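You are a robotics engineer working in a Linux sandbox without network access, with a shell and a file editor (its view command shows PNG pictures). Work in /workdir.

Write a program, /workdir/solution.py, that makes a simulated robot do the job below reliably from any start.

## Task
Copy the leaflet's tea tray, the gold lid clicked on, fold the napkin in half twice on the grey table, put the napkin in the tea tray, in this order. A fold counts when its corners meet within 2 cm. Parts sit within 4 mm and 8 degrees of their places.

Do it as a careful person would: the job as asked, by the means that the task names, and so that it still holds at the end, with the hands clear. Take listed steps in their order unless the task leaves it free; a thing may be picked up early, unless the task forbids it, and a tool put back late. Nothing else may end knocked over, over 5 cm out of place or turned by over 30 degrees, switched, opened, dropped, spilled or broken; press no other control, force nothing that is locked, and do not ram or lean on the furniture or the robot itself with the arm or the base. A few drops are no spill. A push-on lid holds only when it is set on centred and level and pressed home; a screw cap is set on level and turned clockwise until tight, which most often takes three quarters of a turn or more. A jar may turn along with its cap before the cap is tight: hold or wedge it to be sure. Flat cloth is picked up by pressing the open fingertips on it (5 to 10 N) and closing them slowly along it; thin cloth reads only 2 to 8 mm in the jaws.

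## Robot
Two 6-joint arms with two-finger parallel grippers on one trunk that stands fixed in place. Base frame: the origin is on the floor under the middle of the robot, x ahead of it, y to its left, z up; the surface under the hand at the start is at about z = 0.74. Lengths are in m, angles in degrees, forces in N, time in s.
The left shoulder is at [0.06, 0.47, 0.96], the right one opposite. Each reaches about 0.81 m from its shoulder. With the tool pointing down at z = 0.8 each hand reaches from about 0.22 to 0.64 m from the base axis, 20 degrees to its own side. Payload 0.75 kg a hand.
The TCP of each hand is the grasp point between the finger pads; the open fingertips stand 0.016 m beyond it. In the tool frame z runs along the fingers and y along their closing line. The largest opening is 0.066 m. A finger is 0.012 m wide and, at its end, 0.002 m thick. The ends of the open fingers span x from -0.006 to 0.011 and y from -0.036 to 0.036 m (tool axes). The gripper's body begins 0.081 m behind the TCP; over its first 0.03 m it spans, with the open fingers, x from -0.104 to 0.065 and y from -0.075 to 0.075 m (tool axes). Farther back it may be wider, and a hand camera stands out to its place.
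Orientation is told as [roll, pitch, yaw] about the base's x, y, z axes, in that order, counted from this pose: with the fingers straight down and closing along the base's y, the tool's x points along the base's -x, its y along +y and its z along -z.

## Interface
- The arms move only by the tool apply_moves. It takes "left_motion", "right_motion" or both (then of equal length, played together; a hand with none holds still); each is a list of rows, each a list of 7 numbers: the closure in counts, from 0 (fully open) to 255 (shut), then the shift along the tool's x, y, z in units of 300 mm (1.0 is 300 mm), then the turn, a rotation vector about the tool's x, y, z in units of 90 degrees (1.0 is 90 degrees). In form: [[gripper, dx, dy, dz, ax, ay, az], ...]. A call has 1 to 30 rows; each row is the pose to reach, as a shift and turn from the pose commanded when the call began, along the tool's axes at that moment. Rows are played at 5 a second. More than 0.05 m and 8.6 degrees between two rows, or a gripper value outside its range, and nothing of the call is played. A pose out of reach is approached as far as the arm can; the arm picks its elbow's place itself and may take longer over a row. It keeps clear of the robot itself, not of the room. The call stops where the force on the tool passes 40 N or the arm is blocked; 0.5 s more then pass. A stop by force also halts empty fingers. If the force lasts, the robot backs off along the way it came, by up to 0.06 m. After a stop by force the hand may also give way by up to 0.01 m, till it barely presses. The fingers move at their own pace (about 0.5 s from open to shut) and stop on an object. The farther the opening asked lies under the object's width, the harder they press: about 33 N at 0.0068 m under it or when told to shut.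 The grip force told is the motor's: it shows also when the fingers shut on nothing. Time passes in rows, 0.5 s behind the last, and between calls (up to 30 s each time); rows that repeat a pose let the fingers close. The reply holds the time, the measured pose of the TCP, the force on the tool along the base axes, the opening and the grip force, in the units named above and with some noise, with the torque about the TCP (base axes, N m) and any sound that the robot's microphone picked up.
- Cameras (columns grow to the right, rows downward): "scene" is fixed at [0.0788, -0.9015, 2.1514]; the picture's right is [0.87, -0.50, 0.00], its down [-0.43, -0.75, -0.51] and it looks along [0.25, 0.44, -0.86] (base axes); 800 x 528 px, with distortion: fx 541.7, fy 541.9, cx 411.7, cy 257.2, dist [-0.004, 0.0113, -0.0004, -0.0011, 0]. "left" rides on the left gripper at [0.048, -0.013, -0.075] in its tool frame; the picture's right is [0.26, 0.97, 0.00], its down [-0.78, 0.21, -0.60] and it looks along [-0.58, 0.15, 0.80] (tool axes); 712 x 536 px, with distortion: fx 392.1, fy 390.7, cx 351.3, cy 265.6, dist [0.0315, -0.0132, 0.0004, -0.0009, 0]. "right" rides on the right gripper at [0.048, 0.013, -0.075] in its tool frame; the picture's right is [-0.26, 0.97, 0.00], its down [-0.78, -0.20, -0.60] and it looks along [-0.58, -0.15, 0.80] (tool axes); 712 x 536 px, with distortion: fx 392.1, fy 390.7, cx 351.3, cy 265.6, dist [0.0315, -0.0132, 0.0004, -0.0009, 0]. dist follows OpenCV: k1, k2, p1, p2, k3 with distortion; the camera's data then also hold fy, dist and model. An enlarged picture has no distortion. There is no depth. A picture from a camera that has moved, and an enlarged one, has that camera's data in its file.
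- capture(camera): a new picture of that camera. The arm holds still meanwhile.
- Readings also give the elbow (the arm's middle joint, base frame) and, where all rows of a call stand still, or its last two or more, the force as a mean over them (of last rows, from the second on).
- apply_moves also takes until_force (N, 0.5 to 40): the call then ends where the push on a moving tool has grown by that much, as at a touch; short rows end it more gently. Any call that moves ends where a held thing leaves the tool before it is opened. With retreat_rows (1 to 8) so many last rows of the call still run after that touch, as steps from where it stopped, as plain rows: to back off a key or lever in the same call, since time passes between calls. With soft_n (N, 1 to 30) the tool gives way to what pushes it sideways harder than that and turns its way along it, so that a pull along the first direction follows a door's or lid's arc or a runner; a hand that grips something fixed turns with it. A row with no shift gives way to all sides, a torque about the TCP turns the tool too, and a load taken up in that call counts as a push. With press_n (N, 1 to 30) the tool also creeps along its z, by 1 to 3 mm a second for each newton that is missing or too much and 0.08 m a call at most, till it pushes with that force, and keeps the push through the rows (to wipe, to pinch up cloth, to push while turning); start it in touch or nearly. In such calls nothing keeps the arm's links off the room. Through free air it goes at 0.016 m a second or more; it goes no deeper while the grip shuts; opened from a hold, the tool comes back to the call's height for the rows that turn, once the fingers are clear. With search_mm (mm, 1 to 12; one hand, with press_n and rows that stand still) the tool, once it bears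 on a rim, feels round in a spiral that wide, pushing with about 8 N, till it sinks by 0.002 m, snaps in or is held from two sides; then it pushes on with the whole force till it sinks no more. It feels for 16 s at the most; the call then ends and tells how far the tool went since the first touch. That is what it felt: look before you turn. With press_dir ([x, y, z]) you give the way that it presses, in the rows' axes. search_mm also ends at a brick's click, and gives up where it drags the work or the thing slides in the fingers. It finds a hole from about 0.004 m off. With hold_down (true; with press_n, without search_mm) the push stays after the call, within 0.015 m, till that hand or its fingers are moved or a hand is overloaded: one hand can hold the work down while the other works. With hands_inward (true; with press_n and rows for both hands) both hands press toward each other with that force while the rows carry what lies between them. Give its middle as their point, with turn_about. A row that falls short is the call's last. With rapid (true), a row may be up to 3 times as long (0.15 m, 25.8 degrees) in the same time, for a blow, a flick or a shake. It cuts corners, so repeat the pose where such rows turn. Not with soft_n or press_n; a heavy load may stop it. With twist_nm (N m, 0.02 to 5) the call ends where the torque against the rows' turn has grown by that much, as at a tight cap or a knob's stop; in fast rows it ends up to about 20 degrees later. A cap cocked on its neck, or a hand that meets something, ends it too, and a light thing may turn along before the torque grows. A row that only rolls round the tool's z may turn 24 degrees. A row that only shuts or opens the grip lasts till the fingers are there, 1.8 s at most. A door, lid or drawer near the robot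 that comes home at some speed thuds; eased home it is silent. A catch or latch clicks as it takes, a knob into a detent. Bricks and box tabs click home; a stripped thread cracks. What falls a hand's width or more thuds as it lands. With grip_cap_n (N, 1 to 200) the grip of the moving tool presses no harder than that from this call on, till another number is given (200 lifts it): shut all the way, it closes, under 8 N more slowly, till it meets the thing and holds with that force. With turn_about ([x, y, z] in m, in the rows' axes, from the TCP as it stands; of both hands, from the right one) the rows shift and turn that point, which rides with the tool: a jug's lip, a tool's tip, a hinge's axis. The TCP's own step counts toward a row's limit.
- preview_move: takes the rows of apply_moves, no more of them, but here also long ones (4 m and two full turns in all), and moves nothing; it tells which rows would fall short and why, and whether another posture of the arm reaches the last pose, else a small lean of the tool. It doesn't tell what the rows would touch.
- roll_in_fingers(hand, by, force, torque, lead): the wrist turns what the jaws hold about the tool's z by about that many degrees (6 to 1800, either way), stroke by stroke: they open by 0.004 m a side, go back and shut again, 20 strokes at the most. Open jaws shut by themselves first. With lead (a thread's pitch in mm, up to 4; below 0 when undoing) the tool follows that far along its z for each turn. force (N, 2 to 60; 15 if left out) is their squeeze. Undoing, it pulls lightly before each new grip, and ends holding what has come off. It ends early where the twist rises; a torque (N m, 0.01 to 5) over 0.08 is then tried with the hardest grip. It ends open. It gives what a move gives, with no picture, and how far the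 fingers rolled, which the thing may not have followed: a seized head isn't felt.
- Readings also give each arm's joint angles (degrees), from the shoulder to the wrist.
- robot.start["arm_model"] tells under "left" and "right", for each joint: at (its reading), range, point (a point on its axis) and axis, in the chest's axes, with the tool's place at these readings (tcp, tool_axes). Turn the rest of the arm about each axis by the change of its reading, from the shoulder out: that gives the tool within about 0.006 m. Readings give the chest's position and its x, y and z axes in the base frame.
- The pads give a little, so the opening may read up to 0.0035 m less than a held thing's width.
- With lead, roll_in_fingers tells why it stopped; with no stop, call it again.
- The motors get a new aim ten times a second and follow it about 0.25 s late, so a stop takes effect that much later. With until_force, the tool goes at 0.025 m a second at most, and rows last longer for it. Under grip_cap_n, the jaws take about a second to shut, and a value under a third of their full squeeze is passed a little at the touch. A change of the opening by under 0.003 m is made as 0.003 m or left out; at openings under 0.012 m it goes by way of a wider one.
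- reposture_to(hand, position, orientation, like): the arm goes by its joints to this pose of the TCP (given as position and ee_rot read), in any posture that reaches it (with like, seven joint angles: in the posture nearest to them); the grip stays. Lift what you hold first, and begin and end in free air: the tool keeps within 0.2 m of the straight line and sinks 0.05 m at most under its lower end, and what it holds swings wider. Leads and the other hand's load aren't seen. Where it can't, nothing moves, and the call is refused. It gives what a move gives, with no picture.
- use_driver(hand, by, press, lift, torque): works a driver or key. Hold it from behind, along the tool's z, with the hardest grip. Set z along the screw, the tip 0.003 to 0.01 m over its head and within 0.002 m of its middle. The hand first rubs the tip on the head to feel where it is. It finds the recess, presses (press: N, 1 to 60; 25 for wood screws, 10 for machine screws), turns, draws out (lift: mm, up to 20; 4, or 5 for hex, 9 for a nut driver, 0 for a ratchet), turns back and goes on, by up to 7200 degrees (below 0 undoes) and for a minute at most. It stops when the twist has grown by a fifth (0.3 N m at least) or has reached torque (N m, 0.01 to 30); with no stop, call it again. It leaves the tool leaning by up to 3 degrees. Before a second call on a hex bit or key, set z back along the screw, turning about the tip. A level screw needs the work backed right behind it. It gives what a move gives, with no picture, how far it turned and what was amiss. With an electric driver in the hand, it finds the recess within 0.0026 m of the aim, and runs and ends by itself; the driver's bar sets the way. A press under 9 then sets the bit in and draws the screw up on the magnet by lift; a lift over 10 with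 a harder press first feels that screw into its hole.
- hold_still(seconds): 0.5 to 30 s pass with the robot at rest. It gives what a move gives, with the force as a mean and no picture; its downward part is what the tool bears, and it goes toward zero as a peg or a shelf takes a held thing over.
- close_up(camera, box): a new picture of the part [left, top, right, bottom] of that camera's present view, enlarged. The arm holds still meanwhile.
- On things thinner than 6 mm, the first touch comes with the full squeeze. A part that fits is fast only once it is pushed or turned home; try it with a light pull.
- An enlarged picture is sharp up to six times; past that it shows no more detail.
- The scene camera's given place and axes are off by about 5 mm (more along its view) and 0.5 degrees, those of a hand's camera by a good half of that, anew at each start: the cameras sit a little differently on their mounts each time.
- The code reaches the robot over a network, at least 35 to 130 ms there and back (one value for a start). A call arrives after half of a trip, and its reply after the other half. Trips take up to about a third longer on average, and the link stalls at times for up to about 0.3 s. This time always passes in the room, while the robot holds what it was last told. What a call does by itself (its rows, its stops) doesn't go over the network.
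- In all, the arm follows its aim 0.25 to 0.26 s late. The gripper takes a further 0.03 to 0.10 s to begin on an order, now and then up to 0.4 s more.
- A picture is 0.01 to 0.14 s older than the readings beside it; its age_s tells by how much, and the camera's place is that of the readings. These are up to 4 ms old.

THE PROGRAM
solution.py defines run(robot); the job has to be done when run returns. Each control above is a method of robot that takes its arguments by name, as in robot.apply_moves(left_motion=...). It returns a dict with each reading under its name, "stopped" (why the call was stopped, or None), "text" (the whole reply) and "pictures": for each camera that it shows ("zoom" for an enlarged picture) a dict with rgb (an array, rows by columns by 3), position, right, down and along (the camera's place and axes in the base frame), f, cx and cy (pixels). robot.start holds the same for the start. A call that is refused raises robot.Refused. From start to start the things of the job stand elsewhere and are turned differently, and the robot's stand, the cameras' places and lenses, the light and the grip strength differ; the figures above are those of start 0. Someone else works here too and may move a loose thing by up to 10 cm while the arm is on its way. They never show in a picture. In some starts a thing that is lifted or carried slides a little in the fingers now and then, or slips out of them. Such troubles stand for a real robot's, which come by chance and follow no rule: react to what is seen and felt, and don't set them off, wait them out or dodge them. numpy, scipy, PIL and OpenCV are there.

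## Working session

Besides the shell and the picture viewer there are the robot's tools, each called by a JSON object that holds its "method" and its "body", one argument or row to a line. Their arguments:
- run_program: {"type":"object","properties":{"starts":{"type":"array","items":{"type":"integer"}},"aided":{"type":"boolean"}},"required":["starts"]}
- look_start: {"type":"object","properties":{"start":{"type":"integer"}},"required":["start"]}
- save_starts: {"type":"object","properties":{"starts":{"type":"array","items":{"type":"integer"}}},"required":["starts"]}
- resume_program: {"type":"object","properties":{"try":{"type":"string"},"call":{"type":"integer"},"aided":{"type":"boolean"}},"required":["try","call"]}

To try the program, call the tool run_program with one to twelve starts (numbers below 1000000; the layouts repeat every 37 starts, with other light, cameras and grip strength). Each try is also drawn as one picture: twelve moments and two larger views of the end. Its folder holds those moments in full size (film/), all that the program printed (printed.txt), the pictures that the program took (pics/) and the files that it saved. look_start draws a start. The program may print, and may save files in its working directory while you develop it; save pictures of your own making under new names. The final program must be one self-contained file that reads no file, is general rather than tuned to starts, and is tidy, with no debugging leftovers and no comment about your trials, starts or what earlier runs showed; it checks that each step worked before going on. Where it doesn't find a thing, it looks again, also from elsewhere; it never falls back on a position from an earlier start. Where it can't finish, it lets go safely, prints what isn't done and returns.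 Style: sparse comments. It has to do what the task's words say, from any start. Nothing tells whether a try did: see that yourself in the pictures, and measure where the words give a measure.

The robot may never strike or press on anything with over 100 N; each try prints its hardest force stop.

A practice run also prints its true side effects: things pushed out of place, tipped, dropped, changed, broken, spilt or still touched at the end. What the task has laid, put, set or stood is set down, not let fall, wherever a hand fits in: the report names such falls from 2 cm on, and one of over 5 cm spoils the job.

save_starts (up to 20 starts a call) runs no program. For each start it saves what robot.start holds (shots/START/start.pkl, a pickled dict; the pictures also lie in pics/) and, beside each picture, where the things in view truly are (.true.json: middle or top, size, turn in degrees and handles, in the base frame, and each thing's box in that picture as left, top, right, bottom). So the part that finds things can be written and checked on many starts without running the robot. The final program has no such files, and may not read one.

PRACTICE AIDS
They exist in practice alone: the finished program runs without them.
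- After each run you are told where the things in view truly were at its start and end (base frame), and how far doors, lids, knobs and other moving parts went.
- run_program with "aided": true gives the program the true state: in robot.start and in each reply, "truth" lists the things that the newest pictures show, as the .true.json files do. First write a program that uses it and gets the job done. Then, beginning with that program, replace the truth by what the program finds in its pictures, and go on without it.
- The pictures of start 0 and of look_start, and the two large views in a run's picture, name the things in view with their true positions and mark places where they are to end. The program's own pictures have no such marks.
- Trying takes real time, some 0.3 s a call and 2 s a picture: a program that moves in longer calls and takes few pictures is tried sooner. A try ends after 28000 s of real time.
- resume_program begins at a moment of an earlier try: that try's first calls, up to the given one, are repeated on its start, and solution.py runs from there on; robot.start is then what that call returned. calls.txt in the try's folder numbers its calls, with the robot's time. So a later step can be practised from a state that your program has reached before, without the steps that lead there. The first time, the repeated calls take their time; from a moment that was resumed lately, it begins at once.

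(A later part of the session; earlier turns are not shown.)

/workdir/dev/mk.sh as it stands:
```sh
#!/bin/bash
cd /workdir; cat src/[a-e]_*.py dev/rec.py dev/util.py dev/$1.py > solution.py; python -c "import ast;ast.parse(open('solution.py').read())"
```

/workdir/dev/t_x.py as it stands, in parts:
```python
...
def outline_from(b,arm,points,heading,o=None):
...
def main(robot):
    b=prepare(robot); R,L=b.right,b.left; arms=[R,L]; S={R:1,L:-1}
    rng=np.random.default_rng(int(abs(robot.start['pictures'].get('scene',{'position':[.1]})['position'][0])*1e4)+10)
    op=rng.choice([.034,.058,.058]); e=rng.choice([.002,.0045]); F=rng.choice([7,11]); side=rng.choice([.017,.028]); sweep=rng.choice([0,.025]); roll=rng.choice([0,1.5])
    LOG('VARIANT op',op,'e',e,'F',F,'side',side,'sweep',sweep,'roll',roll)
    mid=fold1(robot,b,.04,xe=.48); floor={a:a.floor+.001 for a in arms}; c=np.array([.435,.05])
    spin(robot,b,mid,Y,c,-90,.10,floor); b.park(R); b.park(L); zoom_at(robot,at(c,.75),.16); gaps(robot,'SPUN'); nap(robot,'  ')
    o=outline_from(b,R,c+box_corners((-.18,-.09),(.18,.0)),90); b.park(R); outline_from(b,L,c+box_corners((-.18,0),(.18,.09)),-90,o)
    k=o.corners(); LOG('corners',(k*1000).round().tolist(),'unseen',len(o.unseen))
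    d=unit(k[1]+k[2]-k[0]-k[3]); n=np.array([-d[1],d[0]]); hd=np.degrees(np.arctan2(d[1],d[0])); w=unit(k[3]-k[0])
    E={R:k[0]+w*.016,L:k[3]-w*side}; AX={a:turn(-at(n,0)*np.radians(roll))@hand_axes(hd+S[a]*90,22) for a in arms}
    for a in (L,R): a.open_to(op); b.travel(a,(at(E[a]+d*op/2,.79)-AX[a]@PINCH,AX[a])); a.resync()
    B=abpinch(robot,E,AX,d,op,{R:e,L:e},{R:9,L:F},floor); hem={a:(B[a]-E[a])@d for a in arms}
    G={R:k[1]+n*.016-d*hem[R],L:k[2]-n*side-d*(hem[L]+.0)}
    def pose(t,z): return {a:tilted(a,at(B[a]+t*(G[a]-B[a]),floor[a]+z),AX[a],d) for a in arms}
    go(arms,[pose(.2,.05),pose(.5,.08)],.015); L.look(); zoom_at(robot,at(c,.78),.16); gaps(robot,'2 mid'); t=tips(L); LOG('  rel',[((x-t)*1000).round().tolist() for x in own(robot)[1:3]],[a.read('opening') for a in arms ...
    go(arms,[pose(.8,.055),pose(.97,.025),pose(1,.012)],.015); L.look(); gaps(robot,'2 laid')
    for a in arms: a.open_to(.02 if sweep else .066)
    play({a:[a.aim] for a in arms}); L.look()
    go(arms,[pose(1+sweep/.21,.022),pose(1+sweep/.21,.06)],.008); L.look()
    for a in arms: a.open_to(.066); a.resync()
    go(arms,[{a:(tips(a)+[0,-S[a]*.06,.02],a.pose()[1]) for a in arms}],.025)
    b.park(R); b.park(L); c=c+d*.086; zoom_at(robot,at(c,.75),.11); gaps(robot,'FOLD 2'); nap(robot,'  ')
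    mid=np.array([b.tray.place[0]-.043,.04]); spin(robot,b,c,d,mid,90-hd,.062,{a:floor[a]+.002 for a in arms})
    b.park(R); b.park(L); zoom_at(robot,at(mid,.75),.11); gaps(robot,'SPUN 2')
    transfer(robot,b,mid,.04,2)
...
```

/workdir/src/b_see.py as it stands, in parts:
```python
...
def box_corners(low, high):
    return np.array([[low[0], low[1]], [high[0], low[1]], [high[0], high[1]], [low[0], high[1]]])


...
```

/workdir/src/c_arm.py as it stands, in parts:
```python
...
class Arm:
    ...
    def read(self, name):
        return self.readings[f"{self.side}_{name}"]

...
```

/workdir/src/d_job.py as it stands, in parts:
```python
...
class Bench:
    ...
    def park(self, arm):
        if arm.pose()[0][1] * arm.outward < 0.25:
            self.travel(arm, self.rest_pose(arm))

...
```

```bash
cd /workdir && cat dev/m2.py && cat dev/mock.py | head -120 && sed -n 1,200p src/d_job.py
```

```text
# mock with a pinch that always holds, and a napkin that shrinks after each lay
exec(open('/workdir/dev/lab.py').read()); exec(open('/workdir/dev/mock.py').read()); exec(open('/workdir/dev/util.py').read()); exec(open('/workdir/dev/%s.py'%sys.argv[2]).read())
m=Mock(int(sys.argv[1])); t0=time.time()
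def LOG(*a): print('[%d %.0f]'%(m.n,m.t),*a)
def zoom_at(*a): pass
def nap(*a): pass
_grip=m.grip
def grip(h,g): _grip(h,g); m.op[h]=max(m.op[h],.002)
m.grip=grip
_z=lay
def lay(robot,arms,end,AX,back,*k,**kw):
    w=.1715 if abs(back[0])>.5 else .086; O=np.mean(list(end.values()),0)-.015*back
    m.nap=np.c_[O+box_corners([0,-w],[.1715,w])@np.array([back,[-back[1],back[0]]]),[.741]*4]; return _z(robot,arms,end,AX,back,*k,**kw)
def own(r):
    n=m.nap; 
    if np.ptp(n[:,0])>.25: return n[[3,0,1,2]] if 0 else n
    c=np.array([n[:,0].min(),n[:,1].max(),.741]); return np.array([c+[-.015,0,0],c,c,c])
if 'lay2' in globals():
    _l2=lay2
    def lay2(robot,R,L,end,AX,back,*k,**kw):
        O=np.mean(list(end.values()),0)-.015*back
        m.nap=np.c_[O+box_corners([0,-.086],[.1715,.086])@np.array([back,[-back[1],back[0]]]),[.741]*4]; return _l2(robot,R,L,end,AX,back,*k,**kw)
if 'spin' in globals():
    _sp=spin
    def spin(robot,b,c0,d0,c1,angle,*k,**kw):
        _sp(robot,b,c0,d0,c1,angle,*k,**kw); h=.1715 if angle<0 else .086
        m.nap=np.c_[c1+box_corners([-h,-.086],[h,.086]),[.741]*4]
main(m)
class Mock:
    class Refused(Exception): pass
    COL={CUP:((165,205,180),(70,88,78)),POT:((225,225,220),(75,72,68)),CADDY:((170,50,45),(62,51,38)),GOLD_LID:((150,120,45),(180,145,62)),POT_LID:((225,225,222),(232,232,230)),STRAINER:((172,168,170),(120,118,121))}
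    def __init__(s,n,hook=None):
        d=pickle.load(open(f'/workdir/shots/{n}/start.pkl','rb')); s.rng=np.random.default_rng(n); s.t=0; s.hook=hook; s.n=0
        s.arm={h:Arm(None,d,h) for h in('left','right')}; s.q={h:a.joints() for h,a in s.arm.items()}; s.cmd={h:forward(h,q+joint_slack(q)[0]) for h,q in s.q.items()}
        s.bias={h:s.rng.normal(size=6)*np.radians([.3,.3,.3,1.5,1.5,1.5]) for h in s.q}; s.op={h:.066 for h in s.q}; s.held={h:None for h in s.q}; s.parts=[]
        for t in true_things(n):
            if t['name'] in NAMES: s.parts.append([NAMES[t['name']],at(t['centre'],.74),np.eye(3)])
            if t['name']=='napkin': s.nap=np.array(t['corners'])
            if t['name']=='grey table': s.table=np.array(t['top']); s.tray=at(s.table[:2]+[-.145,-.345],.74)
        if len(s.parts)<7: s.parts.append([next(k for k in PARTS if sum(p[0] is k for p in s.parts)<PARTS.count(k)),np.array([.55,.42,.74]),np.eye(3)])
        s.truth=[dict(name='napkin',corners=s.nap.tolist())]
        s.start=dict(s.reply(),pictures={h:s.pic(h) for h in s.q},truth=s.truth)
    def tool(s,h): return forward(h,s.q[h]+s.bias[h])
    def reply(s,stopped=None):
        r=dict(stopped=stopped,text='',time=s.t)
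        for h,q in s.q.items():
            p,R=forward(h,q); r.update({h+'_position':p.round(4).tolist(),h+'_ee_rot':Rotation.from_matrix(R@DOWN_AXES).as_euler('xyz',degrees=True).round(1).tolist(),h+'_opening':s.op[h],h+'_finger_force':0,h+'_wrist_force':[0,0,0],h+'_joint angles':[0]*7})
        return r
    def floor(s,P):
        k,p,R=P; z=.74; o=p[:2]-s.tray[:2]
        if np.all(abs(o)<TRAY_HALF):
            z=.746 if (np.all(o>BASIN[0]) and np.all(o<BASIN[1])) or min(norm(SOCKETS[:,:2]-o))<.003 else .758
        for Q in s.parts:
            if Q is not P and norm((Q[1]-p)[:2])<.02 and Q[1][2]<p[2]: z=max(z,Q[1][2]+{STRAINER:.028,POT_LID:.068,GOLD_LID:.056}.get(k,.05))
        return z-(body_points(k)@R.T)[:,2].min()
    def go(s,h,pose):
        if s.arm[h].span(*pose)>.6065: print('MOCK out of reach',h,s.n)
        a=inverse(h,*pose); sag,band=joint_slack(s.q[h]); s.q[h]=np.clip(s.q[h],a-sag-band,a-sag+band); s.cmd[h]=pose
        if s.held[h]:
            P,loc=s.held[h]; P[1:]=compose(s.tool(h),loc); dz=s.floor(P)-P[1][2]
            if dz>0: p,R=forward(h,s.q[h]); s.q[h]=inverse(h,p+dz*UP,R); P[1:]=compose(s.tool(h),loc)
        t=s.tool(h); pts=t[0]+hand_points(s.op[h])@t[1].T
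        if pts[:,2].min()<.741:
            p,R=forward(h,s.q[h]); s.q[h]=inverse(h,p+(.741-pts[:,2].min())*UP,R); t=s.tool(h); pts=t[0]+hand_points(s.op[h])@t[1].T
            if hand_points(s.op[h])[np.argmin(pts[:,2]),2]<.014: print('MOCK table hit',h,s.n)
        for P in s.parts:
            if not(s.held[h] and s.held[h][0] is P) and P[0].depth(P[1],P[2][:,2],pts).max()>.0015: print('MOCK hit',P[0].name,h,s.n)
    def drop(s,h):
        P=s.held[h][0]; s.held[h]=None; P[2]=axes_about(P[2][:,2]*(abs(P[2][2,2])>.9)*[0,0,1]+P[2][:,2]*[1,1,0]*(abs(P[2][2,2])<=.9)) if 0 else P[2]; P[1][2]=s.floor(P)
    def grip(s,h,g):
        want=.066*(1-g/255); t=s.tool(h)
        if s.held[h]:
            if want>s.op[h]+.002: s.drop(h); s.op[h]=want
            return
        for w in np.arange(s.op[h],want,-.0005):
            pts=t[0]+np.array([(.003,w/2*sg,z) for sg in(1,-1) for z in np.arange(0,.0151,.001)])@t[1].T
            for P in s.parts:
                if P[0].depth(P[1],P[2][:,2],pts).max()>0:
                    loc=relative(t,(P[1],P[2])); c=relative(t,(P[1]+P[2][:,2]*P[0].height/2,P[2]))[0][1]; loc[0][1]-=c; s.held[h]=(P,loc); s.op[h]=w-2*abs(c); return
        s.op[h]=want
    def apply_moves(s,**kw):
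        s.n+=1; stop=None
        for h in s.q:
            rows=kw.get(h+'_motion')
            if rows is None: continue
            assert 1<=len(rows)<=30; base=s.cmd[h]; last=base
            for r in rows:
                assert len(r)==7 and all(type(x) in(float,int) for x in r),r
                pose=compose(base,(np.array(r[1:4])*.3,turn(np.array(r[4:])*np.pi/2))); d=relative(last,pose); last=pose
                if norm(d[0])>.05*(3 if kw.get('rapid') else 1) or norm(turn_vector(d[1]))>np.radians(8.6)*(3 if kw.get('rapid') else 1): raise s.Refused('row too far')
                s.go(h,pose); s.grip(h,r[0])
                stop=s.hook and s.hook(s,h)
                if stop: break
            s.t+=len(rows)*.2+.6
        return s.reply(stop)
    def reposture_to(s,hand,position,orientation,like):
        s.go(hand,(np.array(position),Rotation.from_euler('xyz',orientation,degrees=True).as_matrix()@DOWN_AXES)); s.t+=1; return s.reply()
    def hold_still(s,seconds): s.t+=seconds; return s.reply()
    def pic(s,h):
        t=s.tool(h); eye,A=compose(t,s.arm[h].camera); im=np.zeros((536,712,3),np.uint8); im[:]=(190,170,160)
        def poly(P,c):
            L=(np.array(P)-eye)@A; out=[]
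            for a,b in zip(L,np.roll(L,-1,0)):
                if a[2]>.01: out.append(a)
                if (a[2]>.01)!=(b[2]>.01): out.append(a+(b-a)*(.01-a[2])/(b[2]-a[2]))
            if len(out)>2: L=np.array(out); cv2.fillPoly(im,[np.round((L[:,:2]/L[:,2:]*392+[351,265])*16).astype(np.int32)],tuple(map(float,c)),cv2.LINE_AA,4)
        box=lambda c,lo,hi,z:np.c_[box_corners(lo,hi)+c[:2],[z]*4]
        a=np.linspace(0,2*np.pi,40,endpoint=False); C=np.c_[np.cos(a),np.sin(a),0*a]
        poly(box(s.table,(-.34,-.59),(.34,.59),.74),(145,150,150)); poly(s.nap,(225,130,60))
        for z in np.arange(.74,.7581,.003): poly(box(s.tray,-TRAY_HALF,TRAY_HALF,z),(235,200,120))
        poly(box(s.tray,*BASIN,.758),(190,150,80))
        for x,y,r in SOCKETS: poly(s.tray+[x,y,.018]+r*C,(170,130,70))
        L=[]
        for k,p,R in s.parts:
            for z in np.r_[np.arange(0,k.height,.001),k.height]:
                if p[2]+z<.758 and abs(p[1]-s.tray[1])<.15 and p[0]>s.tray[0]+.07: continue
                c=np.array(s.COL[k][0])*(1 if z>k.height-.0015 or k is POT_LID else .85)
                if k is CADDY and z>.056: c=(170,170,160)
                L.append((-abs((eye-p)@R[:,2]-z)-10*(eye[2]-p[2]),p+(C*k.radius_at(z)+z*UP)@R.T,c))
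            if (eye-p)@R[:,2]>k.height and k is not POT_LID: L.append((-abs((eye-p)@R[:,2]-k.height)+1e-4-10*(eye[2]-p[2]),p+(C*(k.rings[1][0] if k is not GOLD_LID else .025)+k.height*UP)@R.T,s.COL[k][1]))
        for _,P,c in sorted(L,key=lambda l:l[0]): poly(P,c)
        F=np.array([[-1.23,-.1,15],[8.55,-.1,15],[8.55,2.27,15],[15.73,17.03,-20],[21,29,-40],[5,45,-60],[-28.2,7.4,-60]])/1000
        for sg in(1,-1): poly(t[0]+((F+[0,s.op[h]/2,0])*[1,sg,1])@t[1].T,(45,45,45))
        return dict(rgb=np.clip(cv2.GaussianBlur(im,(0,0),.7)+s.rng.normal(size=im.shape)*1.5,0,255).astype(np.uint8),f=392.,cx=351.,cy=265.)
    def capture(s,camera):
        s.n+=1; p=s.pic(camera); cv2.imwrite('/tmp/mock/%03d.jpg'%s.n,p['rgb'][:,:,::-1]); return dict(stopped=None,text='',pictures={camera:p})


PARTS_AREA = (0.2, 0.0), (0.84, 0.66)


def clearance(points, things):
    """The least distance from points to the things, taken as cylinders."""
    least = 1.0
    for thing in things:
        offsets = points - thing.place
        z = offsets @ thing.axis
        out = np.sqrt(np.maximum((offsets ** 2).sum(-1) - z ** 2, 0)) - thing.kind.radius
        up = np.maximum(z - thing.kind.height, -z)
        least = min(least, np.where((out > 0) & (up > 0), np.hypot(out, up), np.maximum(out, up)).min())
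    return least


class Held:
    """A part in the fingers, with its pose in the tool frame."""

    def __init__(self, kind, local):
        self.kind, self.local = kind, local

    def seen_from(self, tool):
        fit = Fit(*compose(tool, self.local))
        fit.kind = self.kind
        return fit

    def tool_for(self, place, axis, axes):
        """The tool's pose, as near the given axes as can be, that stands the part on a place."""
        axes = swing(axes @ self.local[1][:, 2], axis) @ axes
        return place - axes @ self.local[0], axes


class Bench:
    """The two arms and what they know of the table."""

    def __init__(self, robot):
        readings = dict(robot.start)
        self.left, self.right = self.arms = [Arm(robot, readings, side) for side in ("left", "right")]
        self.tray = Thing(None)
        self.loose, self.placed, self.landmarks = [], [], [self.tray]

    def calibrate(self):
        calibrate(self.arms, self.landmarks)

    def doubt(self, arm):
        """How far the tilt of the arm's camera may be off."""
        count = sum(1 if thing.kind else 3 for thing in self.landmarks for look in thing.looks if look[0] is arm)
        return 0.05 if count < 8 else 0.02

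    def obstacles(self, but=None):
        return [thing for thing in self.loose + self.placed if thing is not but]

    def route(self, arm, goal, margin=0.014):
        """The lowest way to a pose, up, across and down, that keeps the hand and its load off everything."""
        start, points = arm.pose(), hand_points(FULL_OPENING if arm.held is None else arm.read("opening"))
        if arm.held:
            points = np.vstack([points, arm.held.local[0] + body_points(arm.held.kind) @ arm.held.local[1].T])
        across = np.cross(unit(at(goal[0] - start[0], 0)), UP)
        middle = turn(turn_vector(goal[1] @ start[1].T) / 2) @ start[1]
        for lift in np.arange(0, 0.2, 0.015):
            for aside in (0, 0.05, -0.05, 0.1, -0.1):
                lows = [TABLE_Z + TRAY_HEIGHT * (p[1] < -0.1) + 0.012 - (points @ axes.T)[:, 2].min() + lift for p, axes in (start, goal)]
                ends = [(at(p, max(p[2], *lows)), axes) for p, axes in (start, goal)]
                stops = [ends[0]] + [((ends[0][0] + ends[1][0]) / 2 + aside * across, middle)] * bool(aside) + [ends[1]]
                poses = arm.line(stops[1:], 0.02, stops[0])
                if all(arm.reaches(*pose) and pose[0][0] > 0.23 for pose in poses):
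                    if clearance(np.vstack([p + points @ axes.T for p, axes in poses[1:-1] or poses]), self.obstacles()) > margin:
                        return stops[int(norm(ends[0][0] - start[0]) < 0.002):] + [goal] * bool(norm(ends[1][0] - goal[0]) > 1e-6)
        return None

    def travel(self, arm, goal):
        stops = self.route(arm, goal) or self.route(arm, goal, 0.002)
        if stops is None:
            stops = [(at(arm.pose()[0], max(arm.pose()[0][2], 0.95)), arm.pose()[1]), self.rest_pose(arm, 0.97),
                     (at(goal[0], max(goal[0][2], 0.95)), goal[1]), goal]
        reply = arm.move(*stops)
        self.check_hold(arm)
        if reply["stopped"]:
            raise Trouble(f"the {arm.side} arm was stopped on its way: {reply['stopped']}")

    def check_hold(self, arm):
        if arm.held and arm.read("opening") < arm.held.kind.width * 0.6 - 0.004:
            name, arm.held = arm.held.kind.name, None
            raise Trouble(f"the {name} slipped out")

    @staticmethod
    def rest_pose(arm, z=0.95):
        return np.array([0.42, 0.33 * arm.outward, z]), hand_axes(-20 * arm.outward)

    def park(self, arm):
        if arm.pose()[0][1] * arm.outward < 0.25:
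            self.travel(arm, self.rest_pose(arm))

    @staticmethod
    def view_pose(arm, point, distance, swivel=0):
        """A pose from which the point shows clear of the fingers, from as straight above as the arm can."""
        ray = unit(np.array([0.002, 0, 0.06]) - arm.camera[0])
        for lean in range(-18, 50, 4):
            axes = hand_axes(arm.bearing(point) + swivel, lean)
            place = point - axes @ (arm.camera[0] + distance * ray)
            if arm.reaches(place, axes, 0.01) and place[0] > 0.24:
                return place, axes
        return None

    def notice(self, view, low, high):
        """Enters the loose parts that a picture shows within an area."""
        doubt = self.doubt(view.arm)
        wanted = list(PARTS)
        for thing in self.placed + [view.arm.held] * bool(view.arm.held):
            wanted.remove(thing.kind)
        seen = []
        for fit in view.find_parts(dict.fromkeys(wanted), low, high, doubt, self.placed):
            if any(norm((fit.place - thing.place)[:2]) < 0.035 for thing in self.placed):
                continue
            same = [thing for thing in self.loose if thing.kind is fit.kind and thing not in seen]
            same.sort(key=lambda thing: norm((thing.place - fit.place)[:2]))
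            known = same and any(look[0] is view.arm for look in same[0].looks)
            if same and norm((same[0].place - fit.place)[:2]) < (0.004 + 1.6 * doubt * norm(fit.place - view.eye) + 0.015 * (not known)):
                thing = same[0]
            else:
                if same and len(same) + sum(thing.kind is fit.kind for thing in seen) >= wanted.count(fit.kind):
                    self.loose.remove(same[0])
                thing = Thing(fit.kind)
                self.loose.append(thing)
                self.landmarks.append(thing)
            thing.seen(view, fit)
            seen.append(thing)
        self.calibrate()
        return seen

    def search(self, arm, low, high, found, distance=0.36):
        """Looks over an area, from the pose that shows most that is unseen, till found() or all is seen."""
        cells = np.array([(x, y, TABLE_Z + 0.02) for x in np.arange(low[0], high[0], 0.025) for y in np.arange(low[1], high[1], 0.025)])
        need = np.ones(len(cells))
        poses = [self.view_pose(arm, cell, distance, swivel) for cell in cells[::11] for swivel in (-35, 0, 35)]
        poses = [pose for pose in poses if pose]
        view = arm.look() if not hasattr(arm, "view") else arm.view
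        arm.view = view
        room = cv2.distanceTransform(view.clear.astype(np.uint8), cv2.DIST_L2, 3)
        shown = []
        for pose in poses:
            eye, axes = compose(pose, arm.camera)
            local = (cells - eye) @ axes
            spots = np.clip(local[:, :2] / np.maximum(local[:, 2:], 0.01) * view.f + view.centre, 0, np.array(room.shape[::-1]) - 1).astype(int)
            steep = unit(eye - cells)[:, 2]
            shown.append((room[spots[:, 1], spots[:, 0]] > 0.03 * view.f / norm(local)) * np.clip(3 * steep - 1.6, 0, 0.9))
        for _ in range(10):
            if found() or not poses:
                break
            gains = np.array(shown) @ need
            best = int(np.argmax(gains))
            if gains[best] < 4:
                break
            need *= 1 - shown.pop(best)
            self.travel(arm, poses.pop(best))
            self.notice(arm.look(), low, high)
        return found()

    def find_tray(self):
        arm = self.right
        for point in ((0.45, -0.38), (0.5, -0.28), (0.5, -0.5), (0.38, -0.2), (0.58, -0.4)):
            self.travel(arm, self.view_pose(arm, at(point, TABLE_Z), 0.38))
            view = arm.look()
            fit = view.find_tray(self.doubt(arm))
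            if fit and fit.share > 0.6 and fit.count > 200:
                self.tray.seen(view, fit)
                self.calibrate()
                break
        else:
            raise Trouble("the tray was not found")
        for offset, distance, swivel in (((0.08, -0.06), 0.22, -30), ((0.08, 0.09), 0.2, 25)):
            pose = self.view_pose(arm, self.tray.place + self.tray.axes @ at(offset, TRAY_HEIGHT), distance, swivel)
            if pose:
                self.travel(arm, pose)
                self.see_tray(arm.look(), 2)

    def see_tray(self, view, slack=1.0):
        things = self.obstacles() + ([view.arm.held.seen_from(view.tool)] if view.arm.held else [])
        mark = self.tray.axes.T @ (view.tool[0] - self.tray.place) * [1, 1, 0]

        def edges(place, axes, eye):
            return tray_edges(place - axes @ mark, axes, eye)

        spread = np.array([0.003, 0.003, 0.002, 0.008, 0.008, 0.01]) * slack
        fit = view.fit(edges, self.tray.place + self.tray.axes @ mark, self.tray.axes, spread, things, TRAY_TINT)
        fit.place = fit.place - fit.axes @ mark
        if fit.share < 0.45 or fit.count < 30:
            return None
        if fit.count > 100:
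            self.tray.seen(view, fit)
            self.calibrate()
        return fit

    @staticmethod
    def grasp_pose(kind, place, heading, lean):
        axes = hand_axes(heading, lean)
        return place + max(kind.grasp, 0.003 + 0.006 * abs(np.sin(np.radians(lean)))) * UP - axes @ PINCH, axes
```

```bash
cd /workdir && python - <<'E'
s=open('dev/t_x.py').read()
old="o=outline_from(b,R,c+box_corners((-.18,-.09),(.18,.0)),90); b.park(R); outline_from(b,L,c+box_corners((-.18,0),(.18,.09)),-90,o)"
new="o=outline_from(b,R,c+box_corners((.0,-.09),(.18,.09)),60); outline_from(b,R,c+box_corners((-.18,-.09),(-.02,.0)),90,o); b.park(R); outline_from(b,L,c+box_corners((-.18,0),(-.02,.09)),-90,o)"
assert old in s
open('dev/t_x.py','w').write(s.replace(old,new))
E
python dev/m2.py 49 t_x 2>&1 | tail -50 | cut -c1-200
```

```text
[13 21] left sees tray 0.84 449
[13 21] VARIANT op 0.058 e 0.002 F 11 side 0.028 sweep 0.0 roll 1.5
[23 35] corners [[286.0, -76.0], [622.0, -82.0], [624.0, 260.0], [284.0, 266.0]]
[24 38]   view right (0.25, 45, np.float64(0.0434319620825163))
[26 41]   corner [-4.  0.]
[26 41]   corner [-2.  0.]
[26 41]   view left (0.25, -60, np.float64(0.028602791904453938))
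[28 45]   corner [ 0. -2.]
[28 45]   corner [2. 0.]
[28 45] frame [-0.17 -0.17]
[28 45] skew -0.0032312765119303644
[34 63] PINCH right off [-8.5 -8.9 -1. ] roll 1.6 op 0.002 [0, 0, 0]
[34 63] PINCH left off [-5.   2.8 -1.1] roll -1.2 op 0.002 [0, 0, 0]
[39 83]   hang right tips [265.0, -83.0, 904.0] open 0.002 F [0, 0, 0] roll 0.0
[39 83]   hang left tips [265.0, 239.0, 904.0] open 0.002 F [0, 0, 0] roll -0.0
[40 88]   lay rows 9 time 4.8
[41 88]   laid right tips [480.0, -83.0, 753.0] open 0.002 F [0, 0, 0] roll 8.0
[49 114]   spin z [np.float64(2.0), np.float64(1.8)]
[50 123]   spin end [[-0.0, -2.0, 2.0], [2.0, -1.0, 2.0]]
[54 138]   view right (0.42, 45, np.float64(0.025783197411044203))
[56 141]   view right (0.36, 45, np.float64(0.038570202835601045))
[59 148]   view left (0.36, -45, np.float64(0.027631589460102923))
[61 151] corners [[262.0, -36.0], [604.0, -34.0], [604.0, 136.0], [264.0, 134.0]] unseen 0
[65 160]   edge right 0.6
[66 160]   edge left 3.0
[72 170]   pressed right A at -2.9 z 2.0 roll 0.4
[73 170]   pressed left A at -3.9 z 1.8 roll 0.2
[74 176]   shut right B moved [-1. -4.] op 0.002
[74 176]   shut left B moved [-3.  4.] op 0.002
[78 188]   rel [[174.0, -146.0, -79.0], [174.0, 26.0, -79.0]] [0.002, 0.002]
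[91 225]   spin z [np.float64(-0.3), np.float64(0.5)]
[92 235]   spin end [[1.0, 2.0, 0.0], [2.0, -1.0, -0.0]]
[96 248]   view right (0.42, 45, np.float64(0.020470457622542605))
[98 252] corners [[310.0, -46.0], [480.0, -44.0], [478.0, 126.0], [308.0, 126.0]] unseen 0
[105 263]   pressed right tips [393.0, -38.0, 742.0] open 0.056 F [0, 0, 0] roll 1.1
[106 266] PINCH 3 right tips [392.0, -12.0, 741.0] open 0.002 F [0, 0, 0] roll 0.3
[106 266]   inner moved [-0.6 -1.4]
[110 270]   half right tips [392.0, -22.0, 780.0] open 0.002 F [0, 0, 0] roll 2.0
```

```bash
cd /workdir && dev/mk.sh t_x
```

```text
(no output)
```

{"method": "run_program", "body": {
  "starts": [12,49,86,123,160,197,234,271,308,345],
  "aided": true
}}

```text
start 12: the program ran to its end; ended at 251 s after 132 calls; force stops 0; side effects: none; picture: runs/029_start12/film.png
truly, at the start (base frame, m): small tea cup middle [0.302, 0.528, 0.767], turned -171.0 degrees; small tea cup middle [0.642, 0.343, 0.767], turned 64.0 degrees; honey pot middle [0.728, 0.306, 0.777], turned -121.0 degrees; honey pot lid middle [0.284, 0.393, 0.754], turned 155.0 degrees; tea caddy middle [0.428, 0.483, 0.773], turned 168.0 degrees; tea strainer middle [0.464, 0.576, 0.754], turned -94.0 degrees; caddy lid middle [0.5, 0.399, 0.748], turned -68.0 degrees; napkin middle [0.458, 0.088, 0.74], its own corners [[0.283, 0.267, 0.741], [0.283, -0.077, 0.741], [0.624, -0.084, 0.741], [0.625, 0.26, 0.741]], 100% lying open; grey table top [0.585, 0.06, 0.74], turned -90.0 degrees; tea tray top [0.396, -0.285, 0.746], turned -90.0 degrees; tea tray middle [0.44, -0.285, 0.749], turned -90.0 degrees
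truly, at the end (base frame, m): small tea cup middle [0.302, 0.528, 0.767], turned -171.0 degrees; small tea cup middle [0.642, 0.343, 0.767], turned 64.0 degrees; honey pot middle [0.728, 0.306, 0.777], turned -121.0 degrees; honey pot lid middle [0.284, 0.393, 0.754], turned 155.0 degrees; tea caddy middle [0.428, 0.483, 0.773], turned 168.0 degrees; tea strainer middle [0.464, 0.576, 0.754], turned -94.0 degrees; caddy lid middle [0.5, 0.399, 0.748], turned -68.0 degrees; napkin middle [0.387, -0.202, 0.754], its own corners [[0.283, -0.094, 0.741], [0.298, -0.148, 0.758], [0.408, -0.383, 0.747], [0.29, -0.103, 0.741]], 38% lying open; grey table top [0.585, 0.06, 0.74], turned -90.0 degrees; tea tray top [0.396, -0.285, 0.746], turned -90.0 degrees; tea tray middle [0.44, -0.285, 0.749], turned -90.0 degrees

start 49: the program ran to its end; ended at 250 s after 131 calls; force stops 0; side effects: none; picture: runs/029_start49/film.png
truly, at the start (base frame, m): small tea cup middle [0.302, 0.528, 0.767], turned -171.0 degrees; small tea cup middle [0.642, 0.343, 0.767], turned 64.0 degrees; honey pot middle [0.728, 0.306, 0.777], turned -121.0 degrees; honey pot lid middle [0.284, 0.393, 0.754], turned 155.0 degrees; tea caddy middle [0.428, 0.483, 0.773], turned 168.0 degrees; tea strainer middle [0.464, 0.576, 0.754], turned -94.0 degrees; caddy lid middle [0.5, 0.399, 0.748], turned -68.0 degrees; napkin middle [0.458, 0.088, 0.74], its own corners [[0.283, 0.267, 0.741], [0.283, -0.077, 0.741], [0.624, -0.084, 0.741], [0.625, 0.26, 0.741]], 100% lying open; grey table top [0.585, 0.06, 0.74], turned -90.0 degrees; tea tray top [0.396, -0.285, 0.746], turned -90.0 degrees; tea tray middle [0.44, -0.285, 0.749], turned -90.0 degrees
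truly, at the end (base frame, m): small tea cup middle [0.302, 0.528, 0.767], turned -171.0 degrees; small tea cup middle [0.642, 0.343, 0.767], turned 64.0 degrees; honey pot middle [0.728, 0.306, 0.777], turned -121.0 degrees; honey pot lid middle [0.284, 0.393, 0.754], turned 155.0 degrees; tea caddy middle [0.428, 0.483, 0.773], turned 168.0 degrees; tea strainer middle [0.464, 0.576, 0.754], turned -94.0 degrees; caddy lid middle [0.5, 0.399, 0.748], turned -68.0 degrees; napkin middle [0.385, -0.202, 0.753], its own corners [[0.284, -0.085, 0.741], [0.303, -0.177, 0.748], [0.374, -0.381, 0.749], [0.29, -0.091, 0.741]], 39% lying open; grey table top [0.585, 0.06, 0.74], turned -90.0 degrees; tea tray middle [0.44, -0.285, 0.749], turned -90.0 degrees

start 86: the program ran to its end; ended at 257 s after 134 calls; force stops 0; side effects: none; picture: runs/029_start86/film.png
truly, at the start (base frame, m): small tea cup middle [0.302, 0.528, 0.767], turned -171.0 degrees; small tea cup middle [0.642, 0.343, 0.767], turned 64.0 degrees; honey pot middle [0.728, 0.306, 0.777], turned -121.0 degrees; honey pot lid middle [0.284, 0.393, 0.754], turned 155.0 degrees; tea caddy middle [0.428, 0.484, 0.773], turned 168.0 degrees; tea strainer middle [0.464, 0.576, 0.754], turned -94.0 degrees; caddy lid middle [0.5, 0.4, 0.748], turned -68.0 degrees; napkin middle [0.458, 0.088, 0.74], its own corners [[0.283, 0.267, 0.741], [0.283, -0.076, 0.741], [0.624, -0.083, 0.741], [0.624, 0.26, 0.741]], 100% lying open; grey table top [0.585, 0.06, 0.74], turned -90.0 degrees; tea tray top [0.397, -0.285, 0.746], turned -90.0 degrees; tea tray middle [0.44, -0.285, 0.749], turned -90.0 degrees
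truly, at the end (base frame, m): small tea cup middle [0.302, 0.528, 0.767], turned -171.0 degrees; small tea cup middle [0.642, 0.343, 0.767], turned 64.0 degrees; honey pot middle [0.728, 0.306, 0.777], turned -121.0 degrees; honey pot lid middle [0.284, 0.393, 0.754], turned 155.0 degrees; tea caddy middle [0.428, 0.484, 0.773], turned 168.0 degrees; tea strainer middle [0.464, 0.576, 0.754], turned -94.0 degrees; caddy lid middle [0.5, 0.4, 0.748], turned -68.0 degrees; napkin middle [0.397, -0.286, 0.75], its own corners [[0.33, -0.175, 0.748], [0.321, -0.206, 0.749], [0.31, -0.245, 0.748], [0.33, -0.185, 0.747]], 28% lying open; grey table top [0.585, 0.06, 0.74], turned -90.0 degrees; tea tray top [0.397, -0.285, 0.746], turned -90.0 degrees; tea tray middle [0.44, -0.285, 0.749], turned -90.0 degrees

start 123: the program ran to its end; ended at 258 s after 137 calls; force stops 0; side effects: none; picture: runs/029_start123/film.png
truly, at the start (base frame, m): small tea cup middle [0.302, 0.528, 0.767], turned -171.0 degrees; small tea cup middle [0.642, 0.343, 0.767], turned 64.0 degrees; honey pot middle [0.728, 0.306, 0.777], turned -121.0 degrees; honey pot lid middle [0.284, 0.393, 0.754], turned 155.0 degrees; tea caddy middle [0.428, 0.483, 0.773], turned 168.0 degrees; tea strainer middle [0.464, 0.576, 0.754], turned -94.0 degrees; caddy lid middle [0.5, 0.399, 0.748], turned -68.0 degrees; napkin middle [0.458, 0.088, 0.74], its own corners [[0.283, 0.267, 0.741], [0.283, -0.077, 0.741], [0.624, -0.084, 0.741], [0.625, 0.26, 0.741]], 100% lying open; grey table top [0.585, 0.06, 0.74], turned -90.0 degrees; tea tray top [0.396, -0.285, 0.746], turned -90.0 degrees; tea tray middle [0.44, -0.285, 0.749], turned -90.0 degrees
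truly, at the end (base frame, m): small tea cup middle [0.302, 0.528, 0.767], turned -171.0 degrees; small tea cup middle [0.642, 0.343, 0.767], turned 64.0 degrees; honey pot middle [0.728, 0.306, 0.777], turned -121.0 degrees; honey pot lid middle [0.284, 0.393, 0.754], turned 155.0 degrees; tea caddy middle [0.428, 0.483, 0.773], turned 168.0 degrees; tea strainer middle [0.464, 0.576, 0.754], turned -94.0 degrees; caddy lid middle [0.5, 0.399, 0.748], turned -68.0 degrees; napkin middle [0.392, -0.286, 0.751], its own corners [[0.287, -0.207, 0.747], [0.311, -0.259, 0.757], [0.325, -0.286, 0.754], [0.327, -0.197, 0.747]], 27% lying open; grey table top [0.585, 0.06, 0.74], turned -90.0 degrees; tea tray middle [0.44, -0.285, 0.749], turned -90.0 degrees

start 160: the program ran to its end; ended at 257 s after 134 calls; force stops 0; side effects: none; picture: runs/029_start160/film.png
truly, at the start (base frame, m): small tea cup middle [0.302, 0.528, 0.767], turned -171.0 degrees; small tea cup middle [0.642, 0.343, 0.767], turned 64.0 degrees; honey pot middle [0.728, 0.306, 0.777], turned -121.0 degrees; honey pot lid middle [0.284, 0.393, 0.754], turned 155.0 degrees; tea caddy middle [0.428, 0.484, 0.773], turned 168.0 degrees; tea strainer middle [0.464, 0.576, 0.754], turned -94.0 degrees; caddy lid middle [0.5, 0.4, 0.748], turned -68.0 degrees; napkin middle [0.458, 0.088, 0.74], its own corners [[0.283, 0.267, 0.741], [0.283, -0.076, 0.741], [0.624, -0.083, 0.741], [0.624, 0.26, 0.741]], 100% lying open; grey table top [0.585, 0.06, 0.74], turned -90.0 degrees; tea tray top [0.397, -0.285, 0.746], turned -90.0 degrees; tea tray middle [0.44, -0.285, 0.749], turned -90.0 degrees
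truly, at the end (base frame, m): small tea cup middle [0.302, 0.528, 0.767], turned -171.0 degrees; small tea cup middle [0.642, 0.343, 0.767], turned 64.0 degrees; honey pot middle [0.728, 0.306, 0.777], turned -121.0 degrees; honey pot lid middle [0.284, 0.393, 0.754], turned 155.0 degrees; tea caddy middle [0.428, 0.484, 0.773], turned 168.0 degrees; tea strainer middle [0.464, 0.576, 0.754], turned -94.0 degrees; caddy lid middle [0.5, 0.4, 0.748], turned -68.0 degrees; napkin middle [0.391, -0.293, 0.751], its own corners [[0.303, -0.193, 0.747], [0.337, -0.2, 0.761], [0.327, -0.285, 0.765], [0.303, -0.209, 0.747]], 28% lying open; grey table top [0.585, 0.06, 0.74], turned -90.0 degrees; tea tray top [0.397, -0.285, 0.746], turned -90.0 degrees; tea tray middle [0.44, -0.285, 0.749], turned -90.0 degrees

start 197: the program ran to its end; ended at 245 s after 132 calls; force stops 0; side effects: none; picture: runs/029_start197/film.png
truly, at the start (base frame, m): small tea cup middle [0.302, 0.528, 0.767], turned -171.0 degrees; small tea cup middle [0.642, 0.343, 0.767], turned 64.0 degrees; honey pot middle [0.728, 0.306, 0.777], turned -121.0 degrees; honey pot lid middle [0.284, 0.393, 0.754], turned 155.0 degrees; tea caddy middle [0.428, 0.484, 0.773], turned 168.0 degrees; tea strainer middle [0.464, 0.576, 0.754], turned -94.0 degrees; caddy lid middle [0.5, 0.4, 0.748], turned -68.0 degrees; napkin middle [0.458, 0.088, 0.74], its own corners [[0.283, 0.267, 0.741], [0.283, -0.076, 0.741], [0.624, -0.083, 0.741], [0.624, 0.26, 0.741]], 100% lying open; grey table top [0.585, 0.06, 0.74], turned -90.0 degrees; tea tray top [0.397, -0.285, 0.746], turned -90.0 degrees; tea tray middle [0.44, -0.285, 0.749], turned -90.0 degrees
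truly, at the end (base frame, m): small tea cup middle [0.302, 0.528, 0.767], turned -171.0 degrees; small tea cup middle [0.642, 0.343, 0.767], turned 64.0 degrees; honey pot middle [0.728, 0.306, 0.777], turned -121.0 degrees; honey pot lid middle [0.284, 0.393, 0.754], turned 155.0 degrees; tea caddy middle [0.428, 0.484, 0.773], turned 168.0 degrees; tea strainer middle [0.464, 0.576, 0.754], turned -94.0 degrees; caddy lid middle [0.5, 0.4, 0.748], turned -68.0 degrees; napkin middle [0.394, -0.282, 0.751], its own corners [[0.327, -0.171, 0.747], [0.322, -0.246, 0.758], [0.331, -0.272, 0.751], [0.326, -0.186, 0.747]], 27% lying open; grey table top [0.585, 0.06, 0.74], turned -90.0 degrees; tea tray top [0.397, -0.285, 0.746], turned -90.0 degrees; tea tray middle [0.44, -0.285, 0.749], turned -90.0 degrees

start 234: the program ran to its end; ended at 242 s after 131 calls; force stops 0; side effects: none; picture: runs/029_start234/film.png
truly, at the start (base frame, m): small tea cup middle [0.302, 0.528, 0.767], turned -171.0 degrees; small tea cup middle [0.642, 0.343, 0.767], turned 64.0 degrees; honey pot middle [0.728, 0.306, 0.777], turned -121.0 degrees; honey pot lid middle [0.284, 0.393, 0.754], turned 155.0 degrees; tea caddy middle [0.428, 0.483, 0.773], turned 168.0 degrees; tea strainer middle [0.464, 0.576, 0.754], turned -94.0 degrees; caddy lid middle [0.5, 0.399, 0.748], turned -68.0 degrees; napkin middle [0.458, 0.088, 0.74], its own corners [[0.283, 0.267, 0.741], [0.283, -0.077, 0.741], [0.624, -0.084, 0.741], [0.625, 0.26, 0.741]], 100% lying open; grey table top [0.585, 0.06, 0.74], turned -90.0 degrees; tea tray top [0.396, -0.285, 0.746], turned -90.0 degrees; tea tray middle [0.44, -0.285, 0.749], turned -90.0 degrees
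truly, at the end (base frame, m): small tea cup middle [0.302, 0.528, 0.767], turned -171.0 degrees; small tea cup middle [0.642, 0.343, 0.767], turned 64.0 degrees; honey pot middle [0.728, 0.306, 0.777], turned -121.0 degrees; honey pot lid middle [0.284, 0.393, 0.754], turned 155.0 degrees; tea caddy middle [0.428, 0.483, 0.773], turned 168.0 degrees; caddy lid middle [0.5, 0.399, 0.748], turned -68.0 degrees; napkin middle [0.409, -0.217, 0.755], its own corners [[0.35, -0.076, 0.741], [0.338, -0.108, 0.765], [0.327, -0.312, 0.747], [0.358, -0.118, 0.741]], 39% lying open; grey table top [0.585, 0.06, 0.74], turned -90.0 degrees; tea tray top [0.396, -0.285, 0.746], turned -90.0 degrees; tea tray middle [0.44, -0.285, 0.749], turned -90.0 degrees

start 271: the program ran to its end; ended at 257 s after 136 calls; force stops 0; side effects: none; picture: runs/029_start271/film.png
truly, at the start (base frame, m): small tea cup middle [0.302, 0.528, 0.767], turned -171.0 degrees; small tea cup middle [0.642, 0.343, 0.767], turned 64.0 degrees; honey pot middle [0.728, 0.306, 0.777], turned -121.0 degrees; honey pot lid middle [0.284, 0.393, 0.754], turned 155.0 degrees; tea caddy middle [0.428, 0.483, 0.773], turned 168.0 degrees; tea strainer middle [0.464, 0.576, 0.754], turned -94.0 degrees; caddy lid middle [0.5, 0.399, 0.748], turned -68.0 degrees; napkin middle [0.458, 0.088, 0.74], its own corners [[0.283, 0.267, 0.741], [0.283, -0.077, 0.741], [0.624, -0.084, 0.741], [0.625, 0.26, 0.741]], 100% lying open; grey table top [0.585, 0.06, 0.74], turned -90.0 degrees; tea tray top [0.396, -0.285, 0.746], turned -90.0 degrees; tea tray middle [0.44, -0.285, 0.749], turned -90.0 degrees
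truly, at the end (base frame, m): small tea cup middle [0.302, 0.528, 0.767], turned -171.0 degrees; small tea cup middle [0.642, 0.343, 0.767], turned 64.0 degrees; honey pot middle [0.728, 0.306, 0.777], turned -121.0 degrees; honey pot lid middle [0.284, 0.393, 0.754], turned 155.0 degrees; tea caddy middle [0.428, 0.483, 0.773], turned 168.0 degrees; tea strainer middle [0.464, 0.576, 0.754], turned -94.0 degrees; caddy lid middle [0.5, 0.399, 0.748], turned -68.0 degrees; napkin middle [0.388, -0.297, 0.75], its own corners [[0.299, -0.198, 0.747], [0.308, -0.266, 0.752], [0.326, -0.345, 0.756], [0.317, -0.198, 0.747]], 28% lying open; grey table top [0.585, 0.06, 0.74], turned -90.0 degrees; tea tray top [0.396, -0.285, 0.746], turned -90.0 degrees; tea tray middle [0.44, -0.285, 0.749], turned -90.0 degrees

start 308: the program ran to its end; ended at 256 s after 134 calls; force stops 0; side effects: none; picture: runs/029_start308/film.png
truly, at the start (base frame, m): small tea cup middle [0.302, 0.528, 0.767], turned -171.0 degrees; small tea cup middle [0.642, 0.343, 0.767], turned 64.0 degrees; honey pot middle [0.728, 0.306, 0.777], turned -121.0 degrees; tea caddy middle [0.428, 0.483, 0.773], turned 168.0 degrees; tea strainer middle [0.464, 0.576, 0.754], turned -94.0 degrees; caddy lid middle [0.5, 0.399, 0.748], turned -68.0 degrees; napkin middle [0.458, 0.088, 0.74], its own corners [[0.283, 0.267, 0.741], [0.283, -0.077, 0.741], [0.624, -0.084, 0.741], [0.625, 0.26, 0.741]], 100% lying open; grey table top [0.585, 0.06, 0.74], turned -90.0 degrees; tea tray top [0.396, -0.285, 0.746], turned -90.0 degrees
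truly, at the end (base frame, m): small tea cup middle [0.302, 0.528, 0.767], turned -171.0 degrees; small tea cup middle [0.642, 0.343, 0.767], turned 64.0 degrees; honey pot middle [0.728, 0.306, 0.777], turned -121.0 degrees; honey pot lid middle [0.284, 0.393, 0.754], turned 155.0 degrees; tea caddy middle [0.428, 0.483, 0.773], turned 168.0 degrees; tea strainer middle [0.464, 0.576, 0.754], turned -94.0 degrees; caddy lid middle [0.5, 0.399, 0.748], turned -68.0 degrees; napkin middle [0.386, -0.274, 0.752], its own corners [[0.277, -0.195, 0.77], [0.304, -0.261, 0.762], [0.42, -0.375, 0.747], [0.284, -0.207, 0.761]], 30% lying open; grey table top [0.585, 0.06, 0.74], turned -90.0 degrees; tea tray top [0.396, -0.285, 0.746], turned -90.0 degrees; tea tray middle [0.44, -0.285, 0.749], turned -90.0 degrees

start 345: the program ran to its end; ended at 273 s after 138 calls; force stops 0; side effects: none; picture: runs/029_start345/film.png
truly, at the start (base frame, m): small tea cup middle [0.302, 0.528, 0.767], turned -171.0 degrees; small tea cup middle [0.642, 0.343, 0.767], turned 64.0 degrees; honey pot middle [0.728, 0.306, 0.777], turned -121.0 degrees; honey pot lid middle [0.284, 0.393, 0.754], turned 155.0 degrees; tea caddy middle [0.428, 0.483, 0.773], turned 168.0 degrees; tea strainer middle [0.464, 0.576, 0.754], turned -94.0 degrees; caddy lid middle [0.5, 0.399, 0.748], turned -68.0 degrees; napkin middle [0.458, 0.088, 0.74], its own corners [[0.283, 0.267, 0.741], [0.283, -0.077, 0.741], [0.624, -0.084, 0.741], [0.625, 0.26, 0.741]], 100% lying open; grey table top [0.585, 0.06, 0.74], turned -90.0 degrees; tea tray top [0.396, -0.285, 0.746], turned -90.0 degrees
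truly, at the end (base frame, m): small tea cup middle [0.302, 0.528, 0.767], turned -171.0 degrees; small tea cup middle [0.642, 0.343, 0.767], turned 64.0 degrees; honey pot middle [0.728, 0.306, 0.777], turned -121.0 degrees; honey pot lid middle [0.284, 0.393, 0.754], turned 155.0 degrees; tea caddy middle [0.428, 0.483, 0.773], turned 168.0 degrees; tea strainer middle [0.464, 0.576, 0.754], turned -94.0 degrees; caddy lid middle [0.5, 0.399, 0.748], turned -68.0 degrees; napkin middle [0.384, -0.301, 0.753], its own corners [[0.303, -0.213, 0.748], [0.307, -0.266, 0.765], [0.309, -0.287, 0.757], [0.305, -0.223, 0.747]], 24% lying open; grey table top [0.585, 0.06, 0.74], turned -90.0 degrees; tea tray top [0.396, -0.285, 0.746], turned -90.0 degrees; tea tray middle [0.44, -0.285, 0.749], turned -90.0 degrees
```

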